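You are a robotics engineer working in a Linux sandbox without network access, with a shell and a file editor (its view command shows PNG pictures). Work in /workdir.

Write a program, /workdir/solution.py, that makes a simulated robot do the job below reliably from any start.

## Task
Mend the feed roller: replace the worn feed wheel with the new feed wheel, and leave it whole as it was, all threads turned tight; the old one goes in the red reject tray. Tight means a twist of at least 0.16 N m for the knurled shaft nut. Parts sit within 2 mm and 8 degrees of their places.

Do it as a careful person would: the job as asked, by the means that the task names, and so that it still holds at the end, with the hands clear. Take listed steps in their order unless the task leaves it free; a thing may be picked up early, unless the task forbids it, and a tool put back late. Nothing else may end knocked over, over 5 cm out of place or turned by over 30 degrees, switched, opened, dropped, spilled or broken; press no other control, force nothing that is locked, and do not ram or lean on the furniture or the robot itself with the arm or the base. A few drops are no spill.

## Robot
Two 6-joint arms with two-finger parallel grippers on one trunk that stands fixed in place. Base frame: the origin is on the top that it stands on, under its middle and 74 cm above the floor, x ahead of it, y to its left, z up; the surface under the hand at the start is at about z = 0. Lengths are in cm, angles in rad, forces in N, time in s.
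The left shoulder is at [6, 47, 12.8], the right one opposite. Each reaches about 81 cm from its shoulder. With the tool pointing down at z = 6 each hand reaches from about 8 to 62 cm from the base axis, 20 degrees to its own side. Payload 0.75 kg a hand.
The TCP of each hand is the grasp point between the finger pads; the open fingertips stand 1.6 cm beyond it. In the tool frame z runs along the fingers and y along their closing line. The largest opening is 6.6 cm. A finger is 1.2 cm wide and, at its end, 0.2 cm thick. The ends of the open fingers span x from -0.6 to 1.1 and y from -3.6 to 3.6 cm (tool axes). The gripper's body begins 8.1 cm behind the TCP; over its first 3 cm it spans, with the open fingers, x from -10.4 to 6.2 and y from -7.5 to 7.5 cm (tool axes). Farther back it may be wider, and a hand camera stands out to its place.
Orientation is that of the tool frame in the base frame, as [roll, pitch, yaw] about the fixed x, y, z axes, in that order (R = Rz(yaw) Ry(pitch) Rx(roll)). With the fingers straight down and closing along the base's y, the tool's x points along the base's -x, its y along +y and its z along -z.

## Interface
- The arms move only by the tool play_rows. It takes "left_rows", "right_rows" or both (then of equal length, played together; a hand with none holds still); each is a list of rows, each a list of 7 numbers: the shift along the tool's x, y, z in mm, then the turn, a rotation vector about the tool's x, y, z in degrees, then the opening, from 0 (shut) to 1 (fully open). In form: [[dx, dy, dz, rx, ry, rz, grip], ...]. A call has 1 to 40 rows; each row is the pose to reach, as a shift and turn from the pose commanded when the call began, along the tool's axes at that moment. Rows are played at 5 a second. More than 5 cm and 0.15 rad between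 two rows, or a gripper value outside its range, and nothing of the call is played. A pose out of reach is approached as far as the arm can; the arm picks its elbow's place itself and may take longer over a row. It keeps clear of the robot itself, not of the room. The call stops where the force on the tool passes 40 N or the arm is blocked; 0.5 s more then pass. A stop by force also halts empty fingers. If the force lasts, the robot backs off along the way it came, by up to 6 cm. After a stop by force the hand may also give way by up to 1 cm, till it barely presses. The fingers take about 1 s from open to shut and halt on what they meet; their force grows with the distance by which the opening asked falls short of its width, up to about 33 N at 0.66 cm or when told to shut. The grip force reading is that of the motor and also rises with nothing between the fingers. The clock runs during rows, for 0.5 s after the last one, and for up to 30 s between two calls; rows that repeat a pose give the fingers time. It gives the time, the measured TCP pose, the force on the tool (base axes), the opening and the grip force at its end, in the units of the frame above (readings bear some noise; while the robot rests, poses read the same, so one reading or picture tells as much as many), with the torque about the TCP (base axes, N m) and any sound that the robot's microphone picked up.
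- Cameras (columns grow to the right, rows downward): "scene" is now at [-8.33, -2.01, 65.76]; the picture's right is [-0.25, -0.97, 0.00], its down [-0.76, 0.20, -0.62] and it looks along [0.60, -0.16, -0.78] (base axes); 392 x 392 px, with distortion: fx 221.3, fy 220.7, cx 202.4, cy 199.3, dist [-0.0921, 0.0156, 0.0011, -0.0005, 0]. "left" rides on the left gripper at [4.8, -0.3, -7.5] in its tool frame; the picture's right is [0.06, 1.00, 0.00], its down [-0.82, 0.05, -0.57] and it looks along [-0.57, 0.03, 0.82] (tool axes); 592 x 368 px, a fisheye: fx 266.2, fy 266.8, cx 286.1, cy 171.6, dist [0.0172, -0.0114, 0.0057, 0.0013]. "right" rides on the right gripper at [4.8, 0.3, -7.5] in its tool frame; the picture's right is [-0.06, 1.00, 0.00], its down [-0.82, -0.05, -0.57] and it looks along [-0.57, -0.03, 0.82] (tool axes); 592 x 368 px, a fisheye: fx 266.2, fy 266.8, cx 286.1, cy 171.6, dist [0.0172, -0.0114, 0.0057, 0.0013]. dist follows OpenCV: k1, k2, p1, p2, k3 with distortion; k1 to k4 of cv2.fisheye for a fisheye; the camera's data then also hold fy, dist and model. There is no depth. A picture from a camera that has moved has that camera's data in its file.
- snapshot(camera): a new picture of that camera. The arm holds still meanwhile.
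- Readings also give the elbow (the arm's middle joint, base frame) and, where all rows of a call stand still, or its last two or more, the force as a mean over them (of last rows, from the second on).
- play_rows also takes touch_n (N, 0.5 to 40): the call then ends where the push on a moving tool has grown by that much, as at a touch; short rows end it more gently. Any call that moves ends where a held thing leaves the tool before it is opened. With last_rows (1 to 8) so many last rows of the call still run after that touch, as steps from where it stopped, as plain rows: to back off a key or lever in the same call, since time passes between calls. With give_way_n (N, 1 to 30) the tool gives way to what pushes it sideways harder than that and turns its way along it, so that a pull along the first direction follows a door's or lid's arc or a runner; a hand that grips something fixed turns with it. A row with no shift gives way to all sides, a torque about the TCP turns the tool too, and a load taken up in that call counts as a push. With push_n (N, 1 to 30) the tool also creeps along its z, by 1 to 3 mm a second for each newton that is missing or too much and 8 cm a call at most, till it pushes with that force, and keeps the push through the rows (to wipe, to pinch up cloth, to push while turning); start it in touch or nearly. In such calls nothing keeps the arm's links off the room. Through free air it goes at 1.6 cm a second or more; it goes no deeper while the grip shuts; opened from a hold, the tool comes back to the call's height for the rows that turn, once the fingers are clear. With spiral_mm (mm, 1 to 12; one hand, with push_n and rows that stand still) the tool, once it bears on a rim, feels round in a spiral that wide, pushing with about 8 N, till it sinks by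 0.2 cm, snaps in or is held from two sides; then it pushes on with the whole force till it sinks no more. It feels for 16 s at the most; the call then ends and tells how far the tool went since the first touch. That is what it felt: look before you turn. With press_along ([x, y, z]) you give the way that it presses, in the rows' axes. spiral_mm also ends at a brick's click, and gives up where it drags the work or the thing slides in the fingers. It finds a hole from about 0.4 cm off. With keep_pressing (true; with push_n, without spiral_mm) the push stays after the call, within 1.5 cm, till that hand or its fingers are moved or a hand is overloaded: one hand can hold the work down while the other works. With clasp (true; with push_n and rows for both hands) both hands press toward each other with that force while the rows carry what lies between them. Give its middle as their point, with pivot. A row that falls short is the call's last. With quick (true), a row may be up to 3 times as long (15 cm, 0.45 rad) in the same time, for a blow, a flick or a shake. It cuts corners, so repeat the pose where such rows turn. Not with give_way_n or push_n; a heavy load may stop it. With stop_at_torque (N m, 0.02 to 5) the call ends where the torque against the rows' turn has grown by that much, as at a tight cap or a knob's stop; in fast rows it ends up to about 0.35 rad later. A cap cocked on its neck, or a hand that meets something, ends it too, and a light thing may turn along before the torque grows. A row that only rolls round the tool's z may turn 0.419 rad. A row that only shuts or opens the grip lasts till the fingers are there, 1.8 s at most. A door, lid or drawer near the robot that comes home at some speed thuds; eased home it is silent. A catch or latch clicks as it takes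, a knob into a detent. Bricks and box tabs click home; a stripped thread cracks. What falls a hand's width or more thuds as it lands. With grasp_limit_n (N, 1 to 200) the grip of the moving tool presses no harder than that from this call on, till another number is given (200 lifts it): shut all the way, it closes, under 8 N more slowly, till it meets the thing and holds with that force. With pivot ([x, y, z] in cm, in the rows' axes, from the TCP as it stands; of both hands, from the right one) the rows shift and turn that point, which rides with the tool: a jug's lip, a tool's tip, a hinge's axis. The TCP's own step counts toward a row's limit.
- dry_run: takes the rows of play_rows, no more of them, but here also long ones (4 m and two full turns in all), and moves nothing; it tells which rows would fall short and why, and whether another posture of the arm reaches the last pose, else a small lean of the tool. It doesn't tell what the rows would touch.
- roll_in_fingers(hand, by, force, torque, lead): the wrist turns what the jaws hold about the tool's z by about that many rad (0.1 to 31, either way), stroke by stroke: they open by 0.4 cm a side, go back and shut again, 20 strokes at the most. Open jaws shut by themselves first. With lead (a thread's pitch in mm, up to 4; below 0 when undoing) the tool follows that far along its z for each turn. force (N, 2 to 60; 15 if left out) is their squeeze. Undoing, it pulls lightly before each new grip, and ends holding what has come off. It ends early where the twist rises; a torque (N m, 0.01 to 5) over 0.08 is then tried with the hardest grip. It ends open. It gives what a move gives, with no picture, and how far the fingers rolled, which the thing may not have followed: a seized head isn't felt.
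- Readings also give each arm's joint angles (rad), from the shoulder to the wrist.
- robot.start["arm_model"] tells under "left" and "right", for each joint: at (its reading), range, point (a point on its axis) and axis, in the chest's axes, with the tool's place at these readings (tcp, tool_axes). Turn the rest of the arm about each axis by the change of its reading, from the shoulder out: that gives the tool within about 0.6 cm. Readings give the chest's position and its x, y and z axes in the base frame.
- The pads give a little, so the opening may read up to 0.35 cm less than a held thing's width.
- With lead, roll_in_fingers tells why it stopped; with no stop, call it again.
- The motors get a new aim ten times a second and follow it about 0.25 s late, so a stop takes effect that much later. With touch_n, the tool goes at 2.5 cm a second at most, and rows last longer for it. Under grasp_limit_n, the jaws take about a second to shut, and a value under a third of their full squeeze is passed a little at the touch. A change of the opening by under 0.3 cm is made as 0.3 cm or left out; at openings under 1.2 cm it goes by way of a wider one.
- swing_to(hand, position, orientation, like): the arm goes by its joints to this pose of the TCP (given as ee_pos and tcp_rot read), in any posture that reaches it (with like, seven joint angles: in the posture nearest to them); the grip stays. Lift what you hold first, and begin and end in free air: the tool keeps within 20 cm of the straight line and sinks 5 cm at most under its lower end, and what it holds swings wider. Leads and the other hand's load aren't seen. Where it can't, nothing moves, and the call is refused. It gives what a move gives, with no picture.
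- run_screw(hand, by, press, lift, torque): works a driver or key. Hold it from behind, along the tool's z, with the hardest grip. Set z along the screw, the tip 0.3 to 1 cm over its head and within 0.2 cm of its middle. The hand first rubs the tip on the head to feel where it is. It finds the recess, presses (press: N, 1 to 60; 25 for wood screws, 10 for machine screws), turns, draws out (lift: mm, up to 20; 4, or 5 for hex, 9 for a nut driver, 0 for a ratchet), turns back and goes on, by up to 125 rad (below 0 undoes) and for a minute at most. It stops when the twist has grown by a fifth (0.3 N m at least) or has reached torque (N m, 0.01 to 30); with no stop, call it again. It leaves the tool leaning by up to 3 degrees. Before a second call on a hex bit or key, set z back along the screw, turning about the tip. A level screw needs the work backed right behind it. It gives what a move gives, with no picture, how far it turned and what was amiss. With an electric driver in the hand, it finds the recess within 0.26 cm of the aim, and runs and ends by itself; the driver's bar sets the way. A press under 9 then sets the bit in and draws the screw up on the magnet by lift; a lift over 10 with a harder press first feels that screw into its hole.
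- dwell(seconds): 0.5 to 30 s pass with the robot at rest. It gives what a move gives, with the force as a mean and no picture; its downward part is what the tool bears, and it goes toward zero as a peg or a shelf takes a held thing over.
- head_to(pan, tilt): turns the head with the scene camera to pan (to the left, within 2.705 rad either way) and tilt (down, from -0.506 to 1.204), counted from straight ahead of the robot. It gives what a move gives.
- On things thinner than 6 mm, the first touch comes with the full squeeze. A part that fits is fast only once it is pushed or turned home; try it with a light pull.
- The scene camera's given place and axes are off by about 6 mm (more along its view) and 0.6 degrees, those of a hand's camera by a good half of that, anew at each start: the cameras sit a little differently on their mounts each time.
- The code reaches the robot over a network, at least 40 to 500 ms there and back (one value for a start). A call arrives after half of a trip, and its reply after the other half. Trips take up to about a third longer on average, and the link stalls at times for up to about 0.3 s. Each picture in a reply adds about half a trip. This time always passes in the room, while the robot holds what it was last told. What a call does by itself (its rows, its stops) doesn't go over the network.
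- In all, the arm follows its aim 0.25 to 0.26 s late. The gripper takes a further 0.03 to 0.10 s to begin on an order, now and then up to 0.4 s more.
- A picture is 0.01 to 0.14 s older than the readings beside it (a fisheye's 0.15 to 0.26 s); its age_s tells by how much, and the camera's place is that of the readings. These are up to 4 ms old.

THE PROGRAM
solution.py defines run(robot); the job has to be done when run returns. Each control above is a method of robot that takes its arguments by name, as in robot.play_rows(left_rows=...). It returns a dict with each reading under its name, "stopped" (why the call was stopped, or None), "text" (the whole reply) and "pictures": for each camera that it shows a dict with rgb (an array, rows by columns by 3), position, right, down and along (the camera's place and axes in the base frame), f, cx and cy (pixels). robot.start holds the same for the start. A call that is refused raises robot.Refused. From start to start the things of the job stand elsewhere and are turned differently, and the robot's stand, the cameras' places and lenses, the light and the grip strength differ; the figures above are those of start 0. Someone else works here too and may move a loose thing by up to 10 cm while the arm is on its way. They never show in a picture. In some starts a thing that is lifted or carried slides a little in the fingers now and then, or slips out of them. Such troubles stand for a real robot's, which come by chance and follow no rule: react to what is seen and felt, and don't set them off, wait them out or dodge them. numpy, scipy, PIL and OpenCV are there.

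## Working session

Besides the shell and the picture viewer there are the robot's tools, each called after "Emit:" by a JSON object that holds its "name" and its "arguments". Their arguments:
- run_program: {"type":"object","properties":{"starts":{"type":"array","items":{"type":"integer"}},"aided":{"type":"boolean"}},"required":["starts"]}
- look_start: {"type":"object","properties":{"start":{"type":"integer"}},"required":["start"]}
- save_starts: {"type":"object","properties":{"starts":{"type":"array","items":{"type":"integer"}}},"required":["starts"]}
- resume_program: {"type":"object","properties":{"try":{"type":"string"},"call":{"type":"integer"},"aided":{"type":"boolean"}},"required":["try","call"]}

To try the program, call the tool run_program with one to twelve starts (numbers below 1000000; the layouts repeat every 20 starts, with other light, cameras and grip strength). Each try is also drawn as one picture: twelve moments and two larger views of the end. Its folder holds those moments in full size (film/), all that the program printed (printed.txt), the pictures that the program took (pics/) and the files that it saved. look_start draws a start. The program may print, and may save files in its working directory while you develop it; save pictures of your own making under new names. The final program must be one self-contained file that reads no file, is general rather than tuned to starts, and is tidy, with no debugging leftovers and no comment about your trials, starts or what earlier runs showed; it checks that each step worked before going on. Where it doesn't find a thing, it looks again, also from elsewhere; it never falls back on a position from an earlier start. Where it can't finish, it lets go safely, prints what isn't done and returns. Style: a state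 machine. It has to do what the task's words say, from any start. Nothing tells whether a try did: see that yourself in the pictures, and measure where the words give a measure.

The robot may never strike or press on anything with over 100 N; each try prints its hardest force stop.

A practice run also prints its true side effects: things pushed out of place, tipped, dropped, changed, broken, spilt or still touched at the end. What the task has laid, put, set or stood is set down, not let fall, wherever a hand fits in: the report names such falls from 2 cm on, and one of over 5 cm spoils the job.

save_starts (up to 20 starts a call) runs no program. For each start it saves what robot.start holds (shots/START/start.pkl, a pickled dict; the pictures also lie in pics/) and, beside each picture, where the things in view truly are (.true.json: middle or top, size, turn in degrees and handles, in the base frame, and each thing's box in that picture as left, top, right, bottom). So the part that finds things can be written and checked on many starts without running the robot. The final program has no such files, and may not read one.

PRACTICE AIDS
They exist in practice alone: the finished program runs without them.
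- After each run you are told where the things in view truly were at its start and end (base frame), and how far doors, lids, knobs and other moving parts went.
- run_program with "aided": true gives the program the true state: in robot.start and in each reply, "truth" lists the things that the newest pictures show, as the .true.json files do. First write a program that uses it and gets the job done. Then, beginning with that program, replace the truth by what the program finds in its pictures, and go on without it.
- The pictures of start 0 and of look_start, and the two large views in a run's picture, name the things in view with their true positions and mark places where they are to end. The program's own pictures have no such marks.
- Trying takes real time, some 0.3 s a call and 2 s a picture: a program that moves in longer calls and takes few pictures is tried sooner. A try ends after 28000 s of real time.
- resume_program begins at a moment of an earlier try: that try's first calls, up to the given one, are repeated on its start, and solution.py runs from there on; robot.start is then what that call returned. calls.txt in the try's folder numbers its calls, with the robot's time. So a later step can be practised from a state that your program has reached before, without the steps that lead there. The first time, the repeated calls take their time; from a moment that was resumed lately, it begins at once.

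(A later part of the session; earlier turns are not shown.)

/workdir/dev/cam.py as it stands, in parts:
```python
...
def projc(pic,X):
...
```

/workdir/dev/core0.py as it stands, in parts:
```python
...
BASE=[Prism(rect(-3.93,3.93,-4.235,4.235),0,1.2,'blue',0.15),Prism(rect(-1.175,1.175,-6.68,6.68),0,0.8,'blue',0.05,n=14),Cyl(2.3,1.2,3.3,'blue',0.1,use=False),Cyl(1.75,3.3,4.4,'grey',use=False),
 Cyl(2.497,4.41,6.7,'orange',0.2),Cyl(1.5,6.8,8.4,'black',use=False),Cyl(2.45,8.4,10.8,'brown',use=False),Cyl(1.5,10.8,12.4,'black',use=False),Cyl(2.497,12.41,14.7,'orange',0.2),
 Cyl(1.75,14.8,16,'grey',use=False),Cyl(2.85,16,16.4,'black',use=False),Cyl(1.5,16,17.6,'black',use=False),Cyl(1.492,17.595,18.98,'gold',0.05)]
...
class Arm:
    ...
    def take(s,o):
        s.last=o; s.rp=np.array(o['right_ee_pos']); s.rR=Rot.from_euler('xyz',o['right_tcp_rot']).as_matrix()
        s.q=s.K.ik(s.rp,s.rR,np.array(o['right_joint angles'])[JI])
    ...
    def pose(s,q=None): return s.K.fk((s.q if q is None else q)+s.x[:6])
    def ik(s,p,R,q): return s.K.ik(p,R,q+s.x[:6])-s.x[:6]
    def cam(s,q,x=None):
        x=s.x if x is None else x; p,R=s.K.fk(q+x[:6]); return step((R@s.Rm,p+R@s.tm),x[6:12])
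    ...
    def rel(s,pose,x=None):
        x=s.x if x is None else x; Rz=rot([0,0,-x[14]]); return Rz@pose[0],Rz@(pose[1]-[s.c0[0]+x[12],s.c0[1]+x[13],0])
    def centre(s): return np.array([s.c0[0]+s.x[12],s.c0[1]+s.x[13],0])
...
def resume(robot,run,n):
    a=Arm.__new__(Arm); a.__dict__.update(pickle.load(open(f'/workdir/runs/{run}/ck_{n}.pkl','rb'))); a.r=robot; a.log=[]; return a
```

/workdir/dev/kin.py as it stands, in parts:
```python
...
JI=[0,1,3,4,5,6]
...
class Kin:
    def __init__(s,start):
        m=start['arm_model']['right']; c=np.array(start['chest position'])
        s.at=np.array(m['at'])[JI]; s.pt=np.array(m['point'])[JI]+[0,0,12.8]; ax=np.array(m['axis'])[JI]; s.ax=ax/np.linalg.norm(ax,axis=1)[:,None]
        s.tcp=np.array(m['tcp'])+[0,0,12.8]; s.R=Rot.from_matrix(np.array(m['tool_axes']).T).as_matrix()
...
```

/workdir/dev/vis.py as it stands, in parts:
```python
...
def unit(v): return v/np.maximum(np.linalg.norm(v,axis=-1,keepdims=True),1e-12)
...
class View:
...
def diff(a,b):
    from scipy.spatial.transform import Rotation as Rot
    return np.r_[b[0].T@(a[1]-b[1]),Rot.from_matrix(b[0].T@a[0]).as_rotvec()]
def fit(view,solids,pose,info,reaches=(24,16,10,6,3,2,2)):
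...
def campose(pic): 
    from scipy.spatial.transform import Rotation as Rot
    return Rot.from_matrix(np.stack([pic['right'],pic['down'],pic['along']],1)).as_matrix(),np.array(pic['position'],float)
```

View /tmp/a.png

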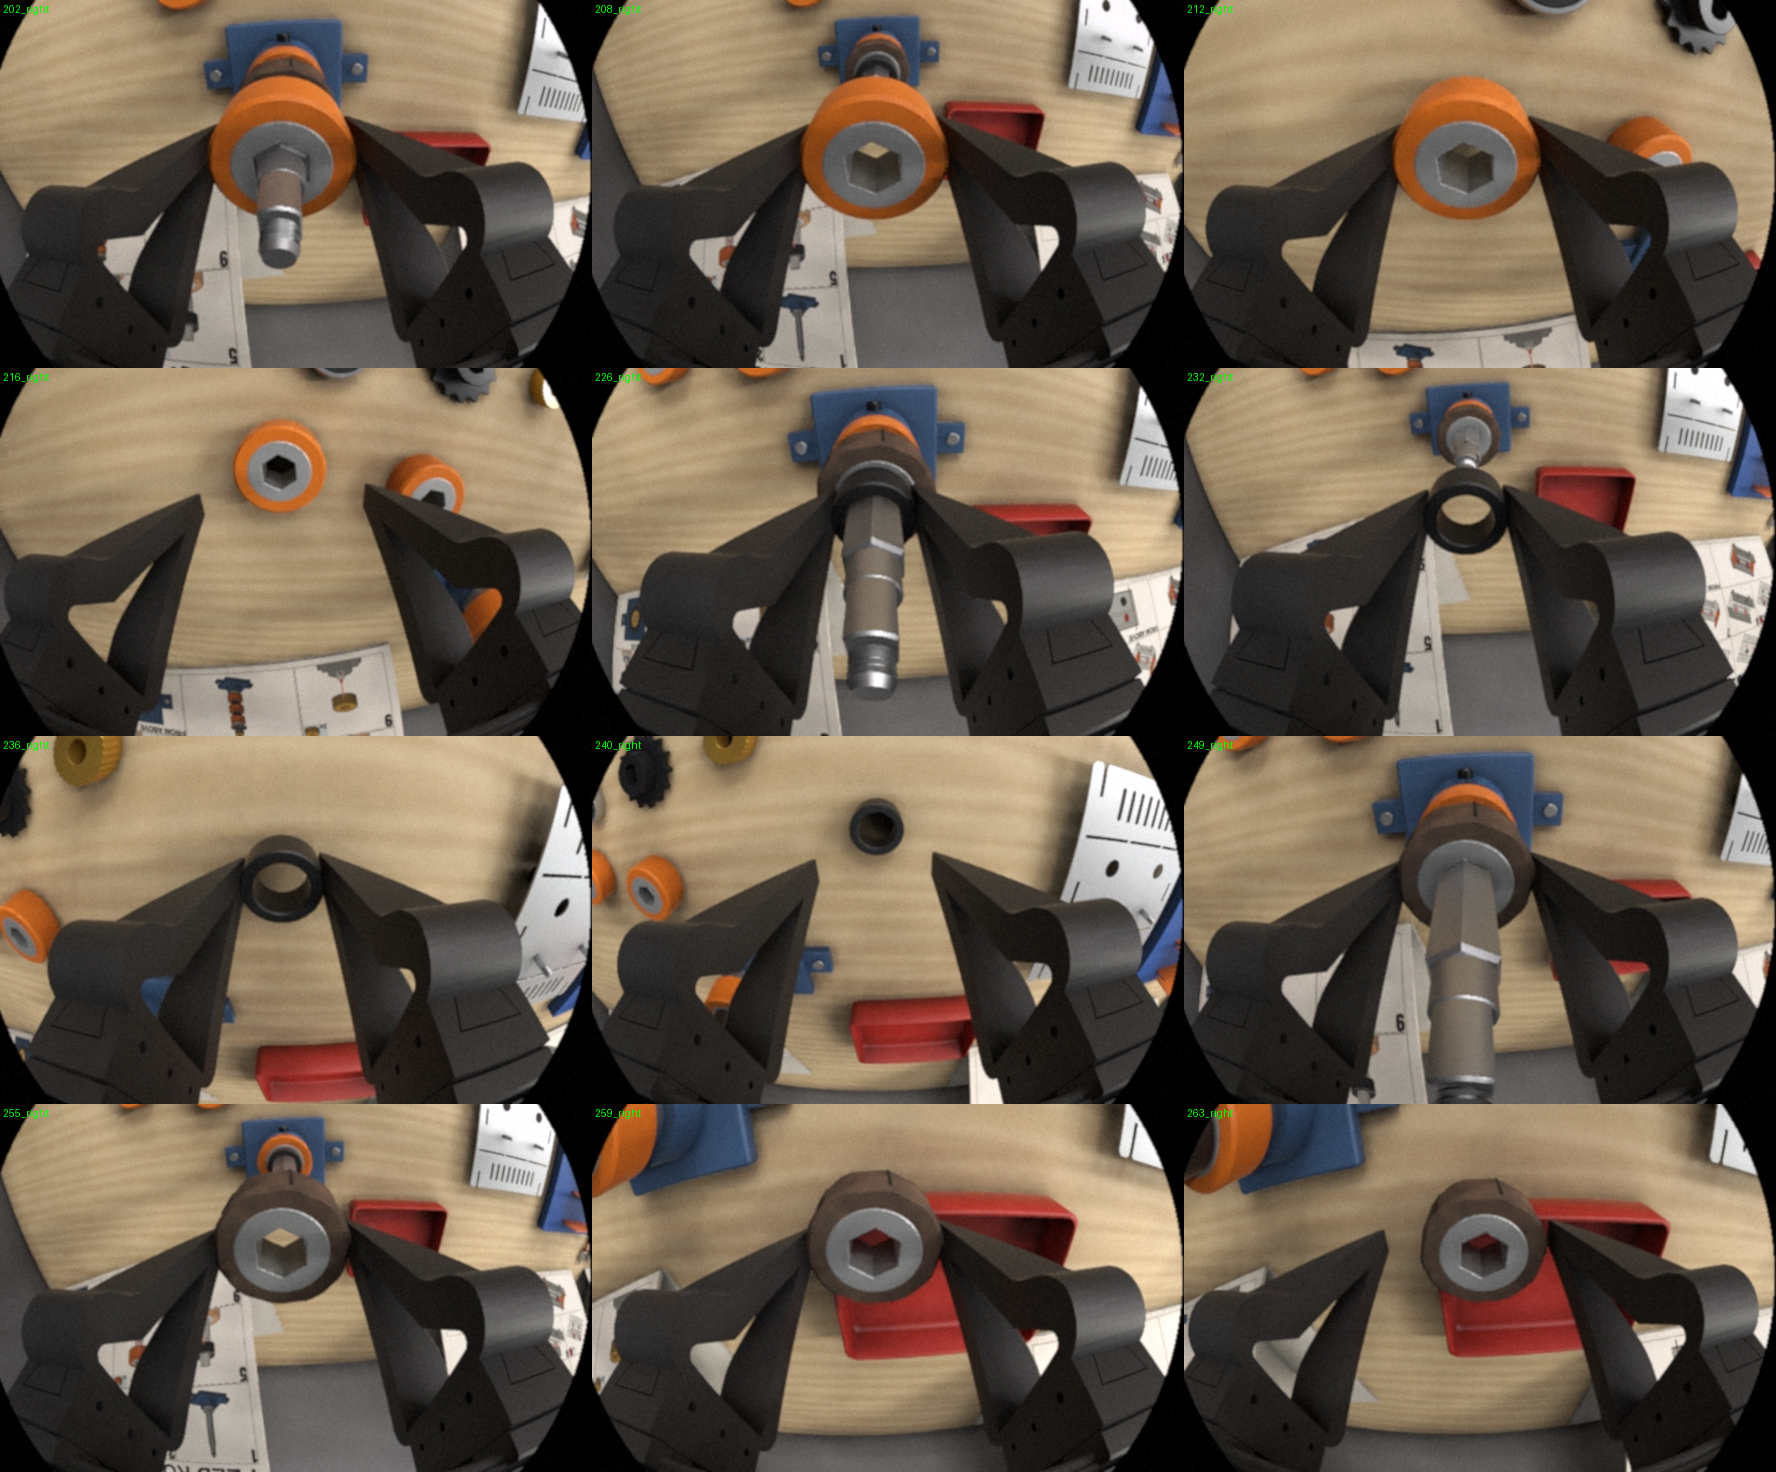

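View /tmp/b.png

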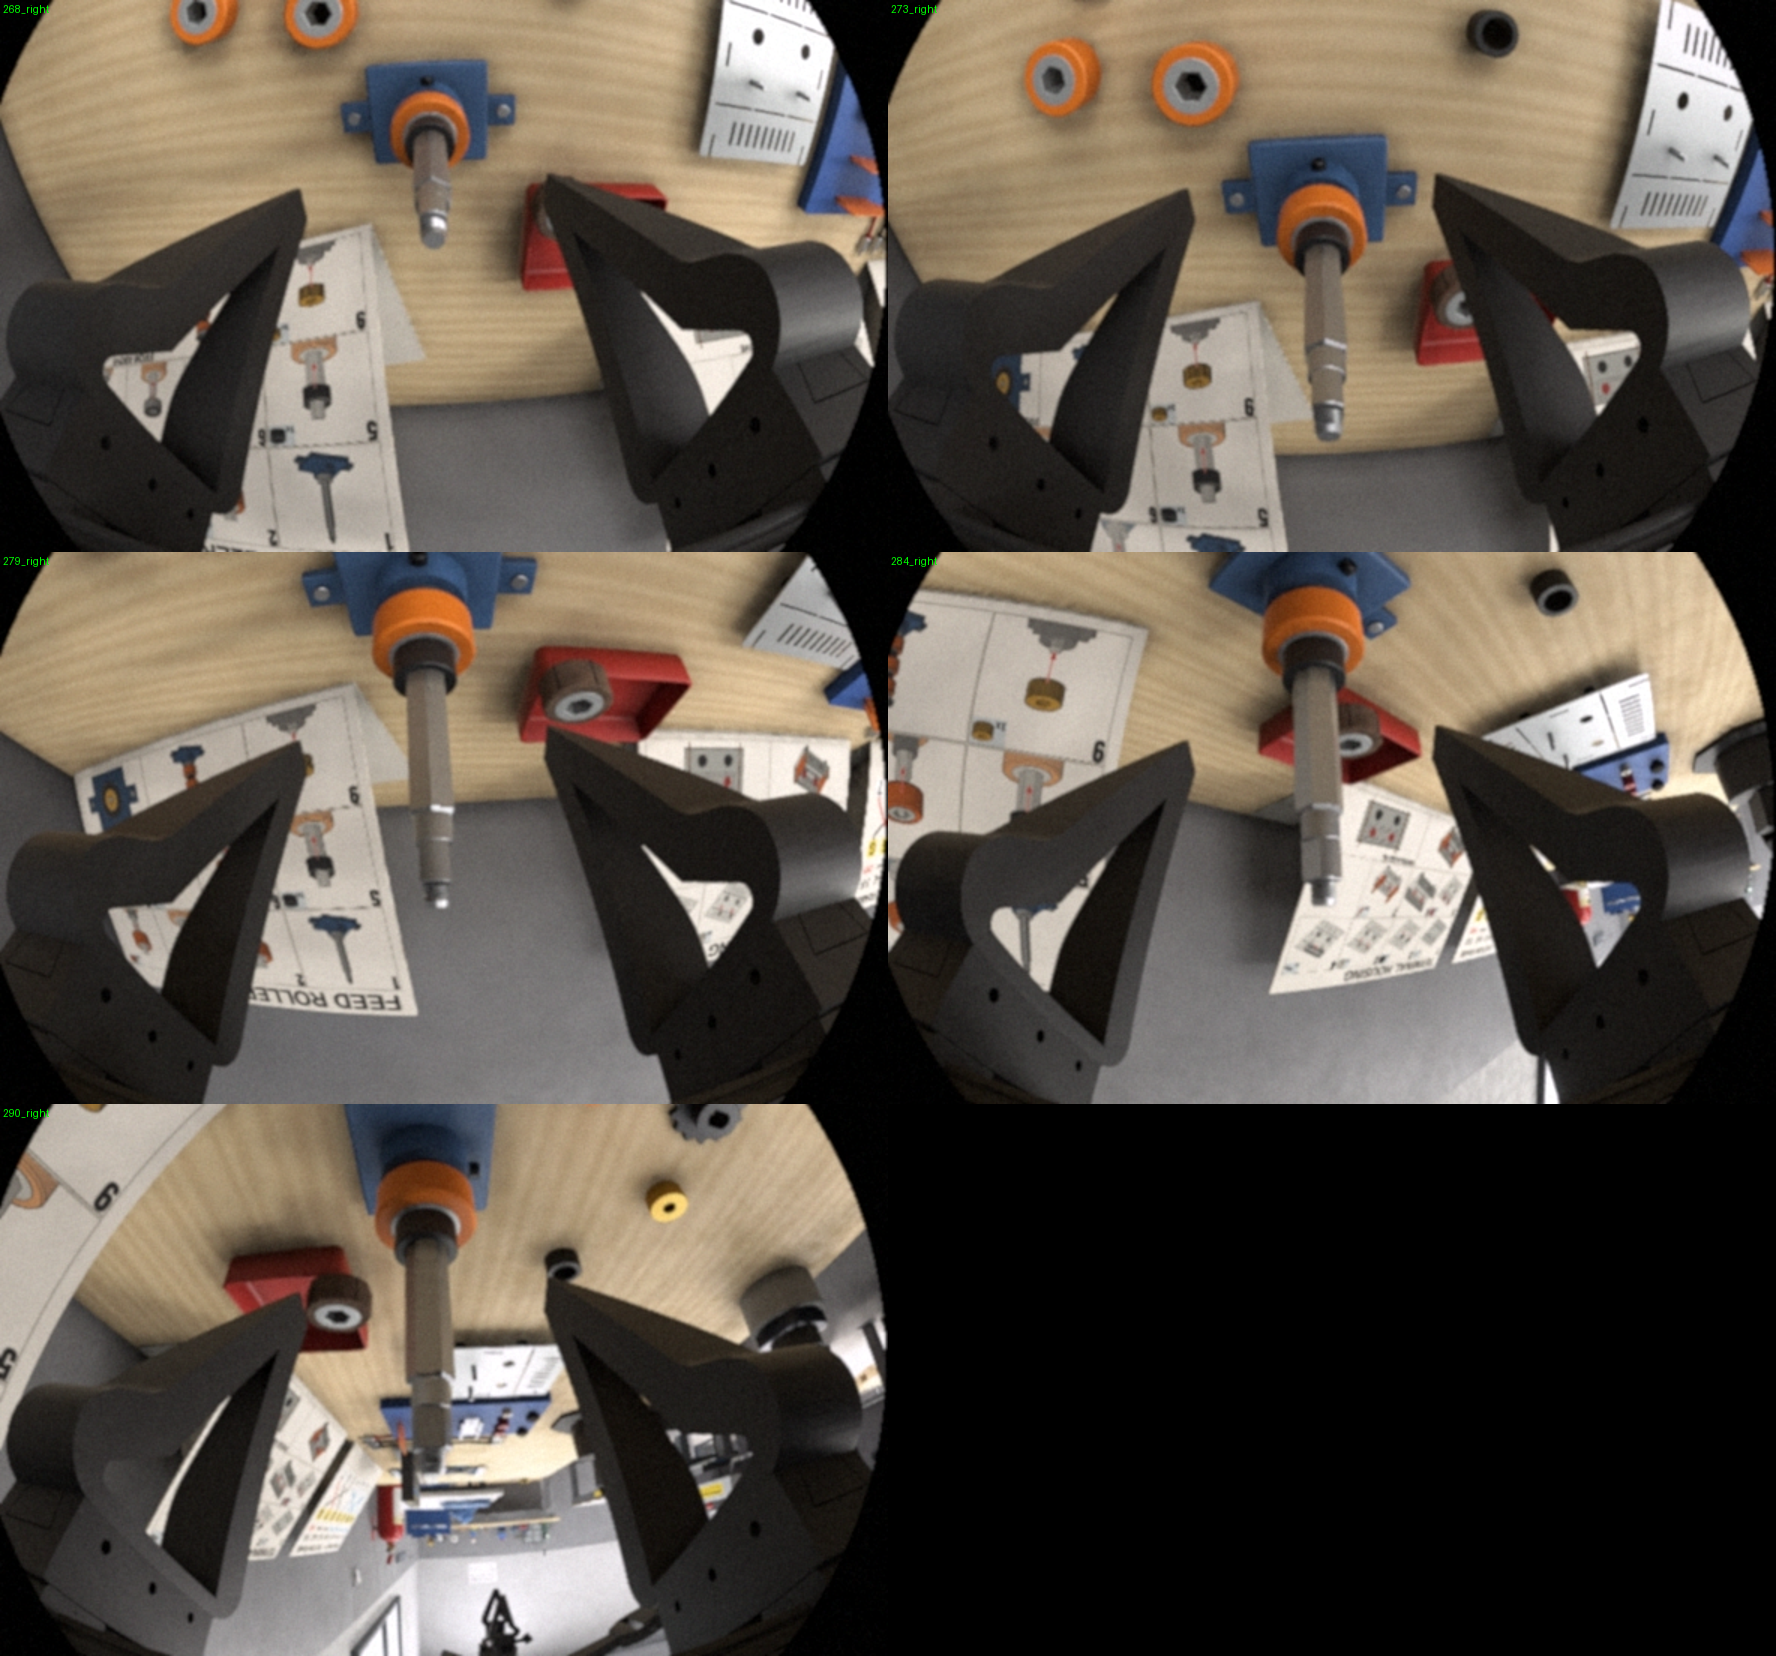

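```bash
cd /workdir; cat > dev/base2.py <<'E'
import sys,pickle,types
sys.path.insert(0,'/workdir/dev')
src=''.join(l for f in ('kin','cam','vis','core0','tail') for l in open(f'/workdir/dev/{f}.py') if not l.startswith(('from kin','from cam')))
exec(src,globals())
def load(run): return pickle.load(open(f'/workdir/runs/{run}/log.pkl','rb'))
def snaps(a,log):
    out=[]; 
    for n,k,o in log:
        if 'right_ee_pos' in o: a.take(o)
        if n=='snapshot':
            pic=o['pictures']['right']; R,t=campose(pic); R=R@a.Rm.T; v=View(pic); v.q=a.K.ik(t-R@a.tm,R,a.q); v.truth=o.get('truth'); v.w=a.last['right_width']; out.append(v)
    return out
E
cat > /tmp/t.py <<'E'
exec(open('/workdir/dev/base2.py').read())
a=resume(None,'014_start0',250); log=load('014_start0'); V=snaps(a,log)
st=pickle.load(open('shots/0/start.pkl','rb')); m=st['arm_model']['right']
print(np.array(m['range'])[JI]); print(a.K.pt,a.K.ax,a.K.at,a.K.tcp)
P=a.K.pt; print(np.linalg.norm(P[2]-P[1]),np.linalg.norm(P[4]-P[2]),np.linalg.norm(a.K.tcp-P[4]))
print(a.x,a.centre())
B=BASE[:6]
ims=[]
for v in V[-5:]:
    p0=a.rel(a.cam(v.q)); pose,inf=fit(v,B,p0,np.diag([4,4,4,1000,1000,1000.]),(10,6,3,2,2)); print(diff(pose,p0),len(inf['res']),np.median(abs(inf['res'])))
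    # rectified side view of the shaft
    C=pose[1]; d=unit(C*[1,1,0]); e=np.cross(Z,d)
    S=80; zz=np.arange(20,12.5,-1/S); yy=np.arange(-1.5,1.5,1/S); Pw=yy[None,:,None]*e+zz[:,None,None]*Z
    uv=projc(v.pic,(Pw-C)@pose[0]); im=cv2.remap(v.rgb,uv[...,0].astype('f'),uv[...,1].astype('f'),cv2.INTER_CUBIC); im=np.clip(im,0,255).astype(np.uint8)
    for z in np.arange(13,20,0.5): cv2.line(im,(0,int((20-z)*S)),(12 if z%1 else 25,int((20-z)*S)),(0,255,0)); 
    for z in range(13,20): cv2.putText(im,str(z),(26,int((20-z)*S)+4),0,0.4,(0,255,0))
    print('elev',np.degrees(np.arctan2(C[2]-17,np.hypot(*C[:2]))).round(1),np.hypot(*C[:2]))
    ims.append(im)
cv2.imwrite('/tmp/a.png',cv2.resize(np.hstack(ims)[...,::-1],None,fx=1.5,fy=1.5))
for t in V[-1].truth: print(t)
E
python3 /tmp/t.py
```

```text
[[-3.054  3.054]
 [-1.815  1.222]
 [ 0.035  3.107]
 [-3.054  3.054]
 [-1.833  2.199]
 [-3.054  3.054]]
[[  6.   -47.     8.  ]
 [  6.   -47.    12.8 ]
 [ 10.04 -42.36  42.76]
 [ 22.19 -28.4   50.35]
 [ 28.26 -21.42  54.15]
 [ 28.2  -21.5   43.67]] [[ 0.     0.     1.   ]
 [-0.754  0.657  0.   ]
 [-0.754  0.657  0.   ]
 [ 0.607  0.698  0.379]
 [-0.754  0.657 -0.   ]
 [-0.006 -0.007 -1.   ]] [ 0.855  0.007  1.175 -0.     1.969  0.854] [ 28.15 -21.57  34.17]
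30.585172878373605 30.003068176438223 19.98086584710483
[ 0.002 -0.002 -0.001 -0.038  0.017 -0.027  0.112 -0.024 -0.389 -0.006  0.006  0.002  0.02  -0.516 -0.009] [ 39.62  -15.016   0.   ]
[-0.101  0.013  0.052  0.002  0.002  0.004] 117 0.18346000458223607
elev 59.5 8.073540575348066
[-0.032 -0.007 -0.039 -0.     0.002  0.002] 113 0.1414471308777801
elev 33.5 12.22230736009165
[-0.005 -0.037 -0.152 -0.001  0.002  0.003] 93 0.12893663574372663
elev 10.5 14.8661570793867
[-0.01  -0.049 -0.113 -0.005  0.001  0.001] 70 0.1333452398979918
elev 10.4 14.989957019396916
[ 0.029 -0.039  0.036  0.005 -0.003  0.003] 57 0.14859043412524986
elev 13.4 14.417274765996348
{'name': 'feed wheel', 'centre': [39.6, -14.5, 5.6], 'size': [5.0, 5.0, 2.4], 'yaw': -90.0, 'tilt': 0, 'foot_top_z': [4.4, 6.8]}
{'name': 'wheel spacer', 'centre': [39.6, -14.5, 7.6], 'size': [3.0, 3.0, 1.6], 'yaw': -90.0, 'tilt': 0, 'foot_top_z': [6.8, 8.4]}
{'name': 'feed wheel', 'centre': [31.3, -21.6, 1.2], 'size': [5.0, 5.0, 2.4], 'yaw': 110.0, 'tilt': 0, 'foot_top_z': [0.0, 2.4]}
{'name': 'wheel spacer', 'centre': [28.7, -3.5, 0.8], 'size': [3.0, 3.0, 1.6], 'yaw': -90.0, 'tilt': 0, 'foot_top_z': [0.0, 1.6]}
{'name': 'feed wheel', 'centre': [29.2, -30.8, 1.2], 'size': [5.0, 5.0, 2.4], 'yaw': -89.0, 'tilt': 0, 'foot_top_z': [0.0, 2.4]}
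{'name': 'ball bearing', 'centre': [22.6, -27.4, 0.6], 'size': [3.5, 3.5, 1.1], 'yaw': -90.0, 'tilt': 0, 'foot_top_z': [0.0, 1.1]}
{'name': 'chain sprocket', 'centre': [22.4, -19.4, 0.8], 'size': [5.5, 5.5, 1.6], 'yaw': -94.0, 'tilt': 0, 'foot_top_z': [0.0, 1.6]}
{'name': 'knurled shaft nut', 'centre': [22.4, -11.4, 0.7], 'size': [3.0, 3.0, 1.4], 'yaw': -74.0, 'tilt': 0, 'foot_top_z': [0.0, 1.4]}
{'name': 'worn feed wheel', 'centre': [46.5, -4.3, 4.2], 'size': [5.0, 5.0, 2.4], 'yaw': -94.0, 'tilt': 0, 'foot_top_z': [3.0, 5.4]}
{'name': 'red reject tray', 'top': [51.1, -0.1, 0.4], 'size': [12.0, 9.0], 'yaw': -90.0}
{'name': 'reject tray', 'centre': [51.1, -0.1, 1.5], 'size': [13.0, 10.0, 3.0], 'yaw': -90.0, 'tilt': 0, 'foot_top_z': [0.0, 3.0]}
{'name': 'feed roller leaflet', 'centre': [63.1, -38.8, 13.3], 'size': [42.0, 19.3, 26.5], 'yaw': -78.0, 'tilt': 0, 'foot_top_z': [0.0, 26.5]}
{'name': 'rail thumb nut', 'centre': [28.6, 41.5, 2.7], 'size': [2.0, 2.0, 1.8], 'yaw': -90.0, 'tilt': 0, 'foot_top_z': [1.8, 3.6]}
{'name': 'terminal rail', 'centre': [34.1, 39.0, 3.1], 'size': [11.0, 3.5, 0.9], 'yaw': -90.0, 'tilt': 0, 'foot_top_z': [2.6, 3.5]}
{'name': 'rail thumb nut', 'centre': [28.6, 36.5, 2.7], 'size': [2.0, 2.0, 1.8], 'yaw': -90.0, 'tilt': 0, 'foot_top_z': [1.8, 3.6]}
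{'name': 'housing end plate', 'centre': [40.6, 39.0, 3.4], 'size': [11.4, 0.2, 5.5], 'yaw': -90.0, 'tilt': 0, 'foot_top_z': [0.6, 6.1]}
```

View /tmp/a.png

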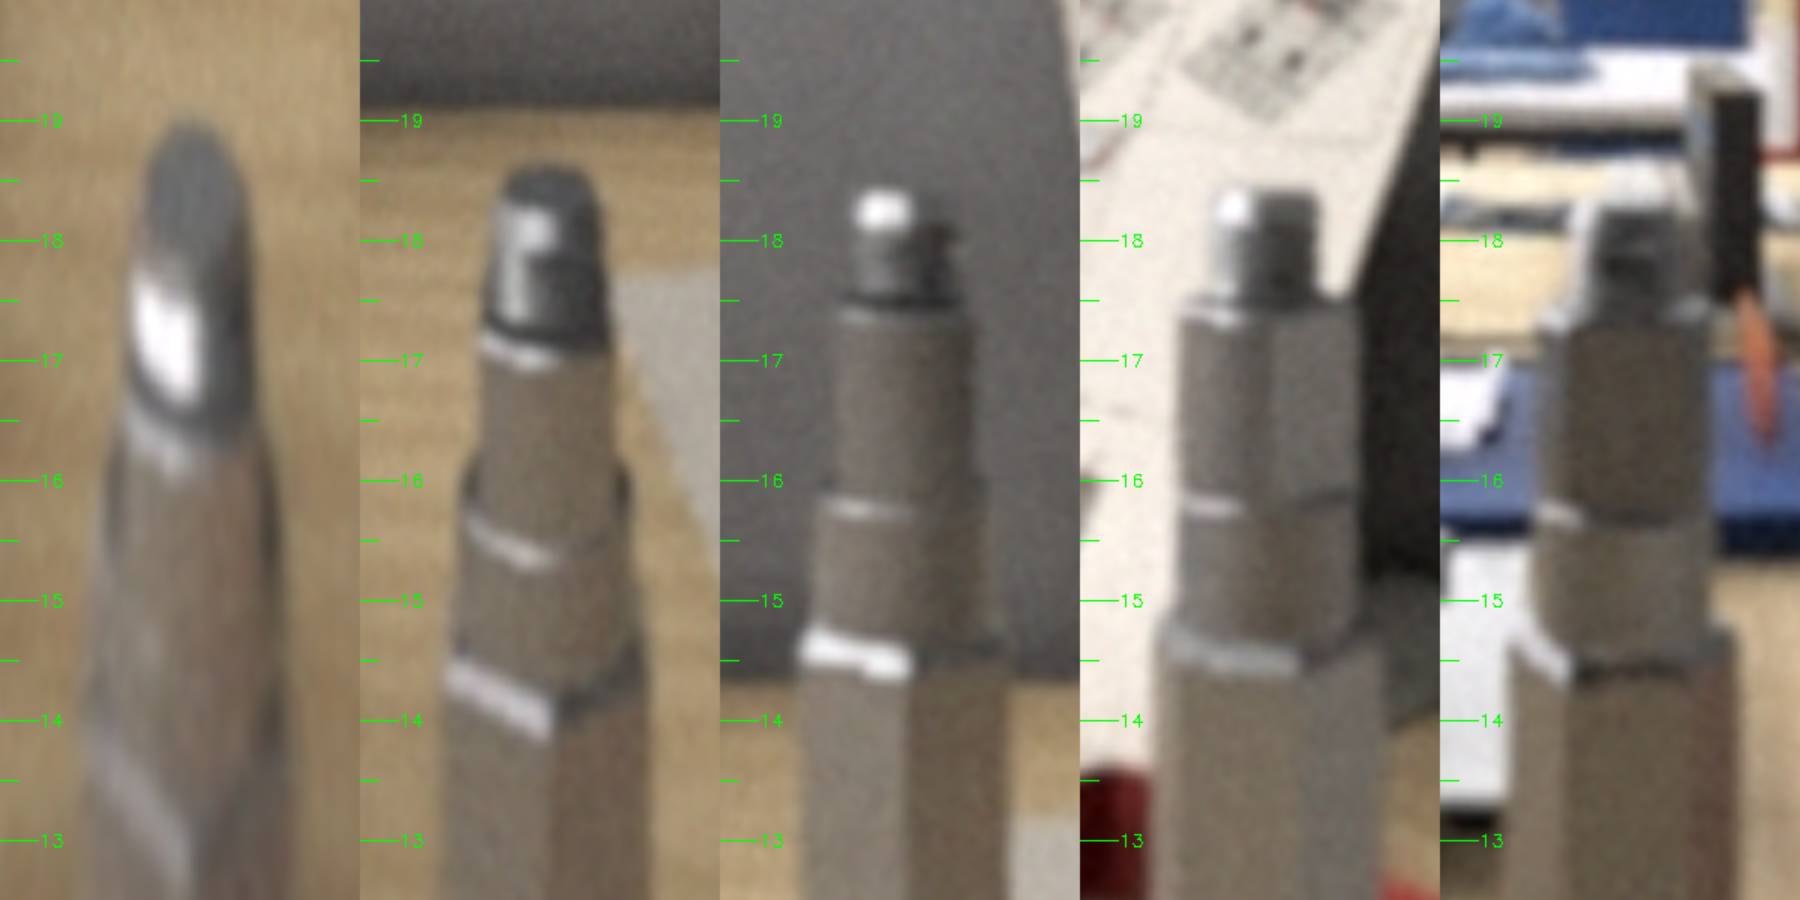

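```bash
cd /workdir; ls runs/013_start0/pics/*.png | xargs -n1 basename | tr '\n' ' '; cat dev/e8.py; python3 - <<'E'
import glob,cv2,numpy as np
fs=sorted(glob.glob('/workdir/runs/013_start0/pics/*.png'))
ims=[]
for f in fs:
    im=cv2.imread(f)[50:250,185:385]; im=(255*(im/255)**0.7).astype(np.uint8); im=cv2.resize(im,None,fx=2,fy=2,interpolation=cv2.INTER_CUBIC); cv2.putText(im,f[-13:-10],(3,14),0,0.5,(0,255,0)); ims.append(im)
while len(ims)%5: ims.append(ims[0]*0)
cv2.imwrite('/tmp/a.png',np.vstack([np.hstack(ims[i:i+5]) for i in range(0,len(ims),5)]))
E
```

```text
099_right.png 117_right.png 120_right.png 125_right.png 128_right.png 130_right.png 139_right.png 146_right.png 150_right.png 154_right.png 158_right.png 160_right.png 167_right.png 174_right.png 178_right.png 182_right.png 185_right.png 188_right.png def place(a,xy,z,yaw,name,g):
    a.go(*a.at([xy[0],xy[1],23.5],down(yaw)))
    a.go(*a.at([xy[0],xy[1],z+1.5],down(yaw)),hold=1); a.snap(); a.brief('above',name)
    P=a.at([xy[0],xy[1],z-1.0],down(yaw)); a.go(*P,step=0.3,touch_n=4); a.brief('down',name); print(a.last['stopped'])
    a.grip(g); a.brief('open',name); a.go(*a.at([xy[0],xy[1],8],down(yaw))); a.snap(); a.brief('left',name); a.go(*a.at([xy[0],xy[1],24],down(yaw)),1.0)
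def look(a):
    c=a.centre()
    for d,z,yaw,pitch in [(3,22.5,0,0),(7,17,0,0)]:
        a.go(c+[-d,0,z],down(yaw,pitch),hold=2); a.snap()
    a.go(c+[-7,0,24],down(0))
def run(robot):
    a=resume(robot,'011_start0',77); c=a.centre(); N='shaft nut'
    try:
        a.resync(); a.qc=a.q.copy(); a.grip(0.62); a.roll(5.0); z=20.3
        for k in range(4):
            P=a.at(c+[0,0,z],down(-100)); a.go(*P); a.settle(*P,tol=0.15)
            a.grip(0.0)
            a.roll(-5.0,0.15); a.brief('rolled',N); z0=a.pose()[0][2]
            qc=a.qc.copy(); p,R=a.pose(); a.qd=a.q.copy(); a.go(p+[0,0,0.5],R,step=0.1); a.brief('pull',N)
            if a.pose()[0][2]>z0+0.35 and a.last['right_wrist_force'][2]>-12: break
            a.play([qc]); a.grip(0.62); a.roll(5.0); z=z0
        else: return
        p,R=a.pose(); a.go(p+[0,0,3],R,step=0.5); a.go(*a.at(c+[0,0,24],down(0))); a.snap(); a.brief('up',N)
        place(a,(22,-12),2.0,0,N,0.7); look(a); a.ck()
        for N,z,g,xy,zp in [('sprocket',18.2,0.7,(22,-20),2.2),('bearing',16.7,0.78,(22,-28),1.8)]:
            a.go(*a.at(c+[0,0,22],down(0)),g); P=a.at(c+[0,0,z],down(0)); a.go(*P,step=0.7); a.settle(*P,tol=0.15); a.grip(0.0); a.brief('shut',N); a.snap()
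            for dz in (0.5,1.0,2.0,3.5):
                a.go(*a.at(c+[0,0,z+dz],down(0)),step=0.25); a.brief('lift',N)
            a.go(*a.at(c+[0,0,23.5],down(0)),step=0.7); a.snap()
            place(a,xy,zp,0,N,g); look(a); a.ck()
    finally:
        a.save()
```

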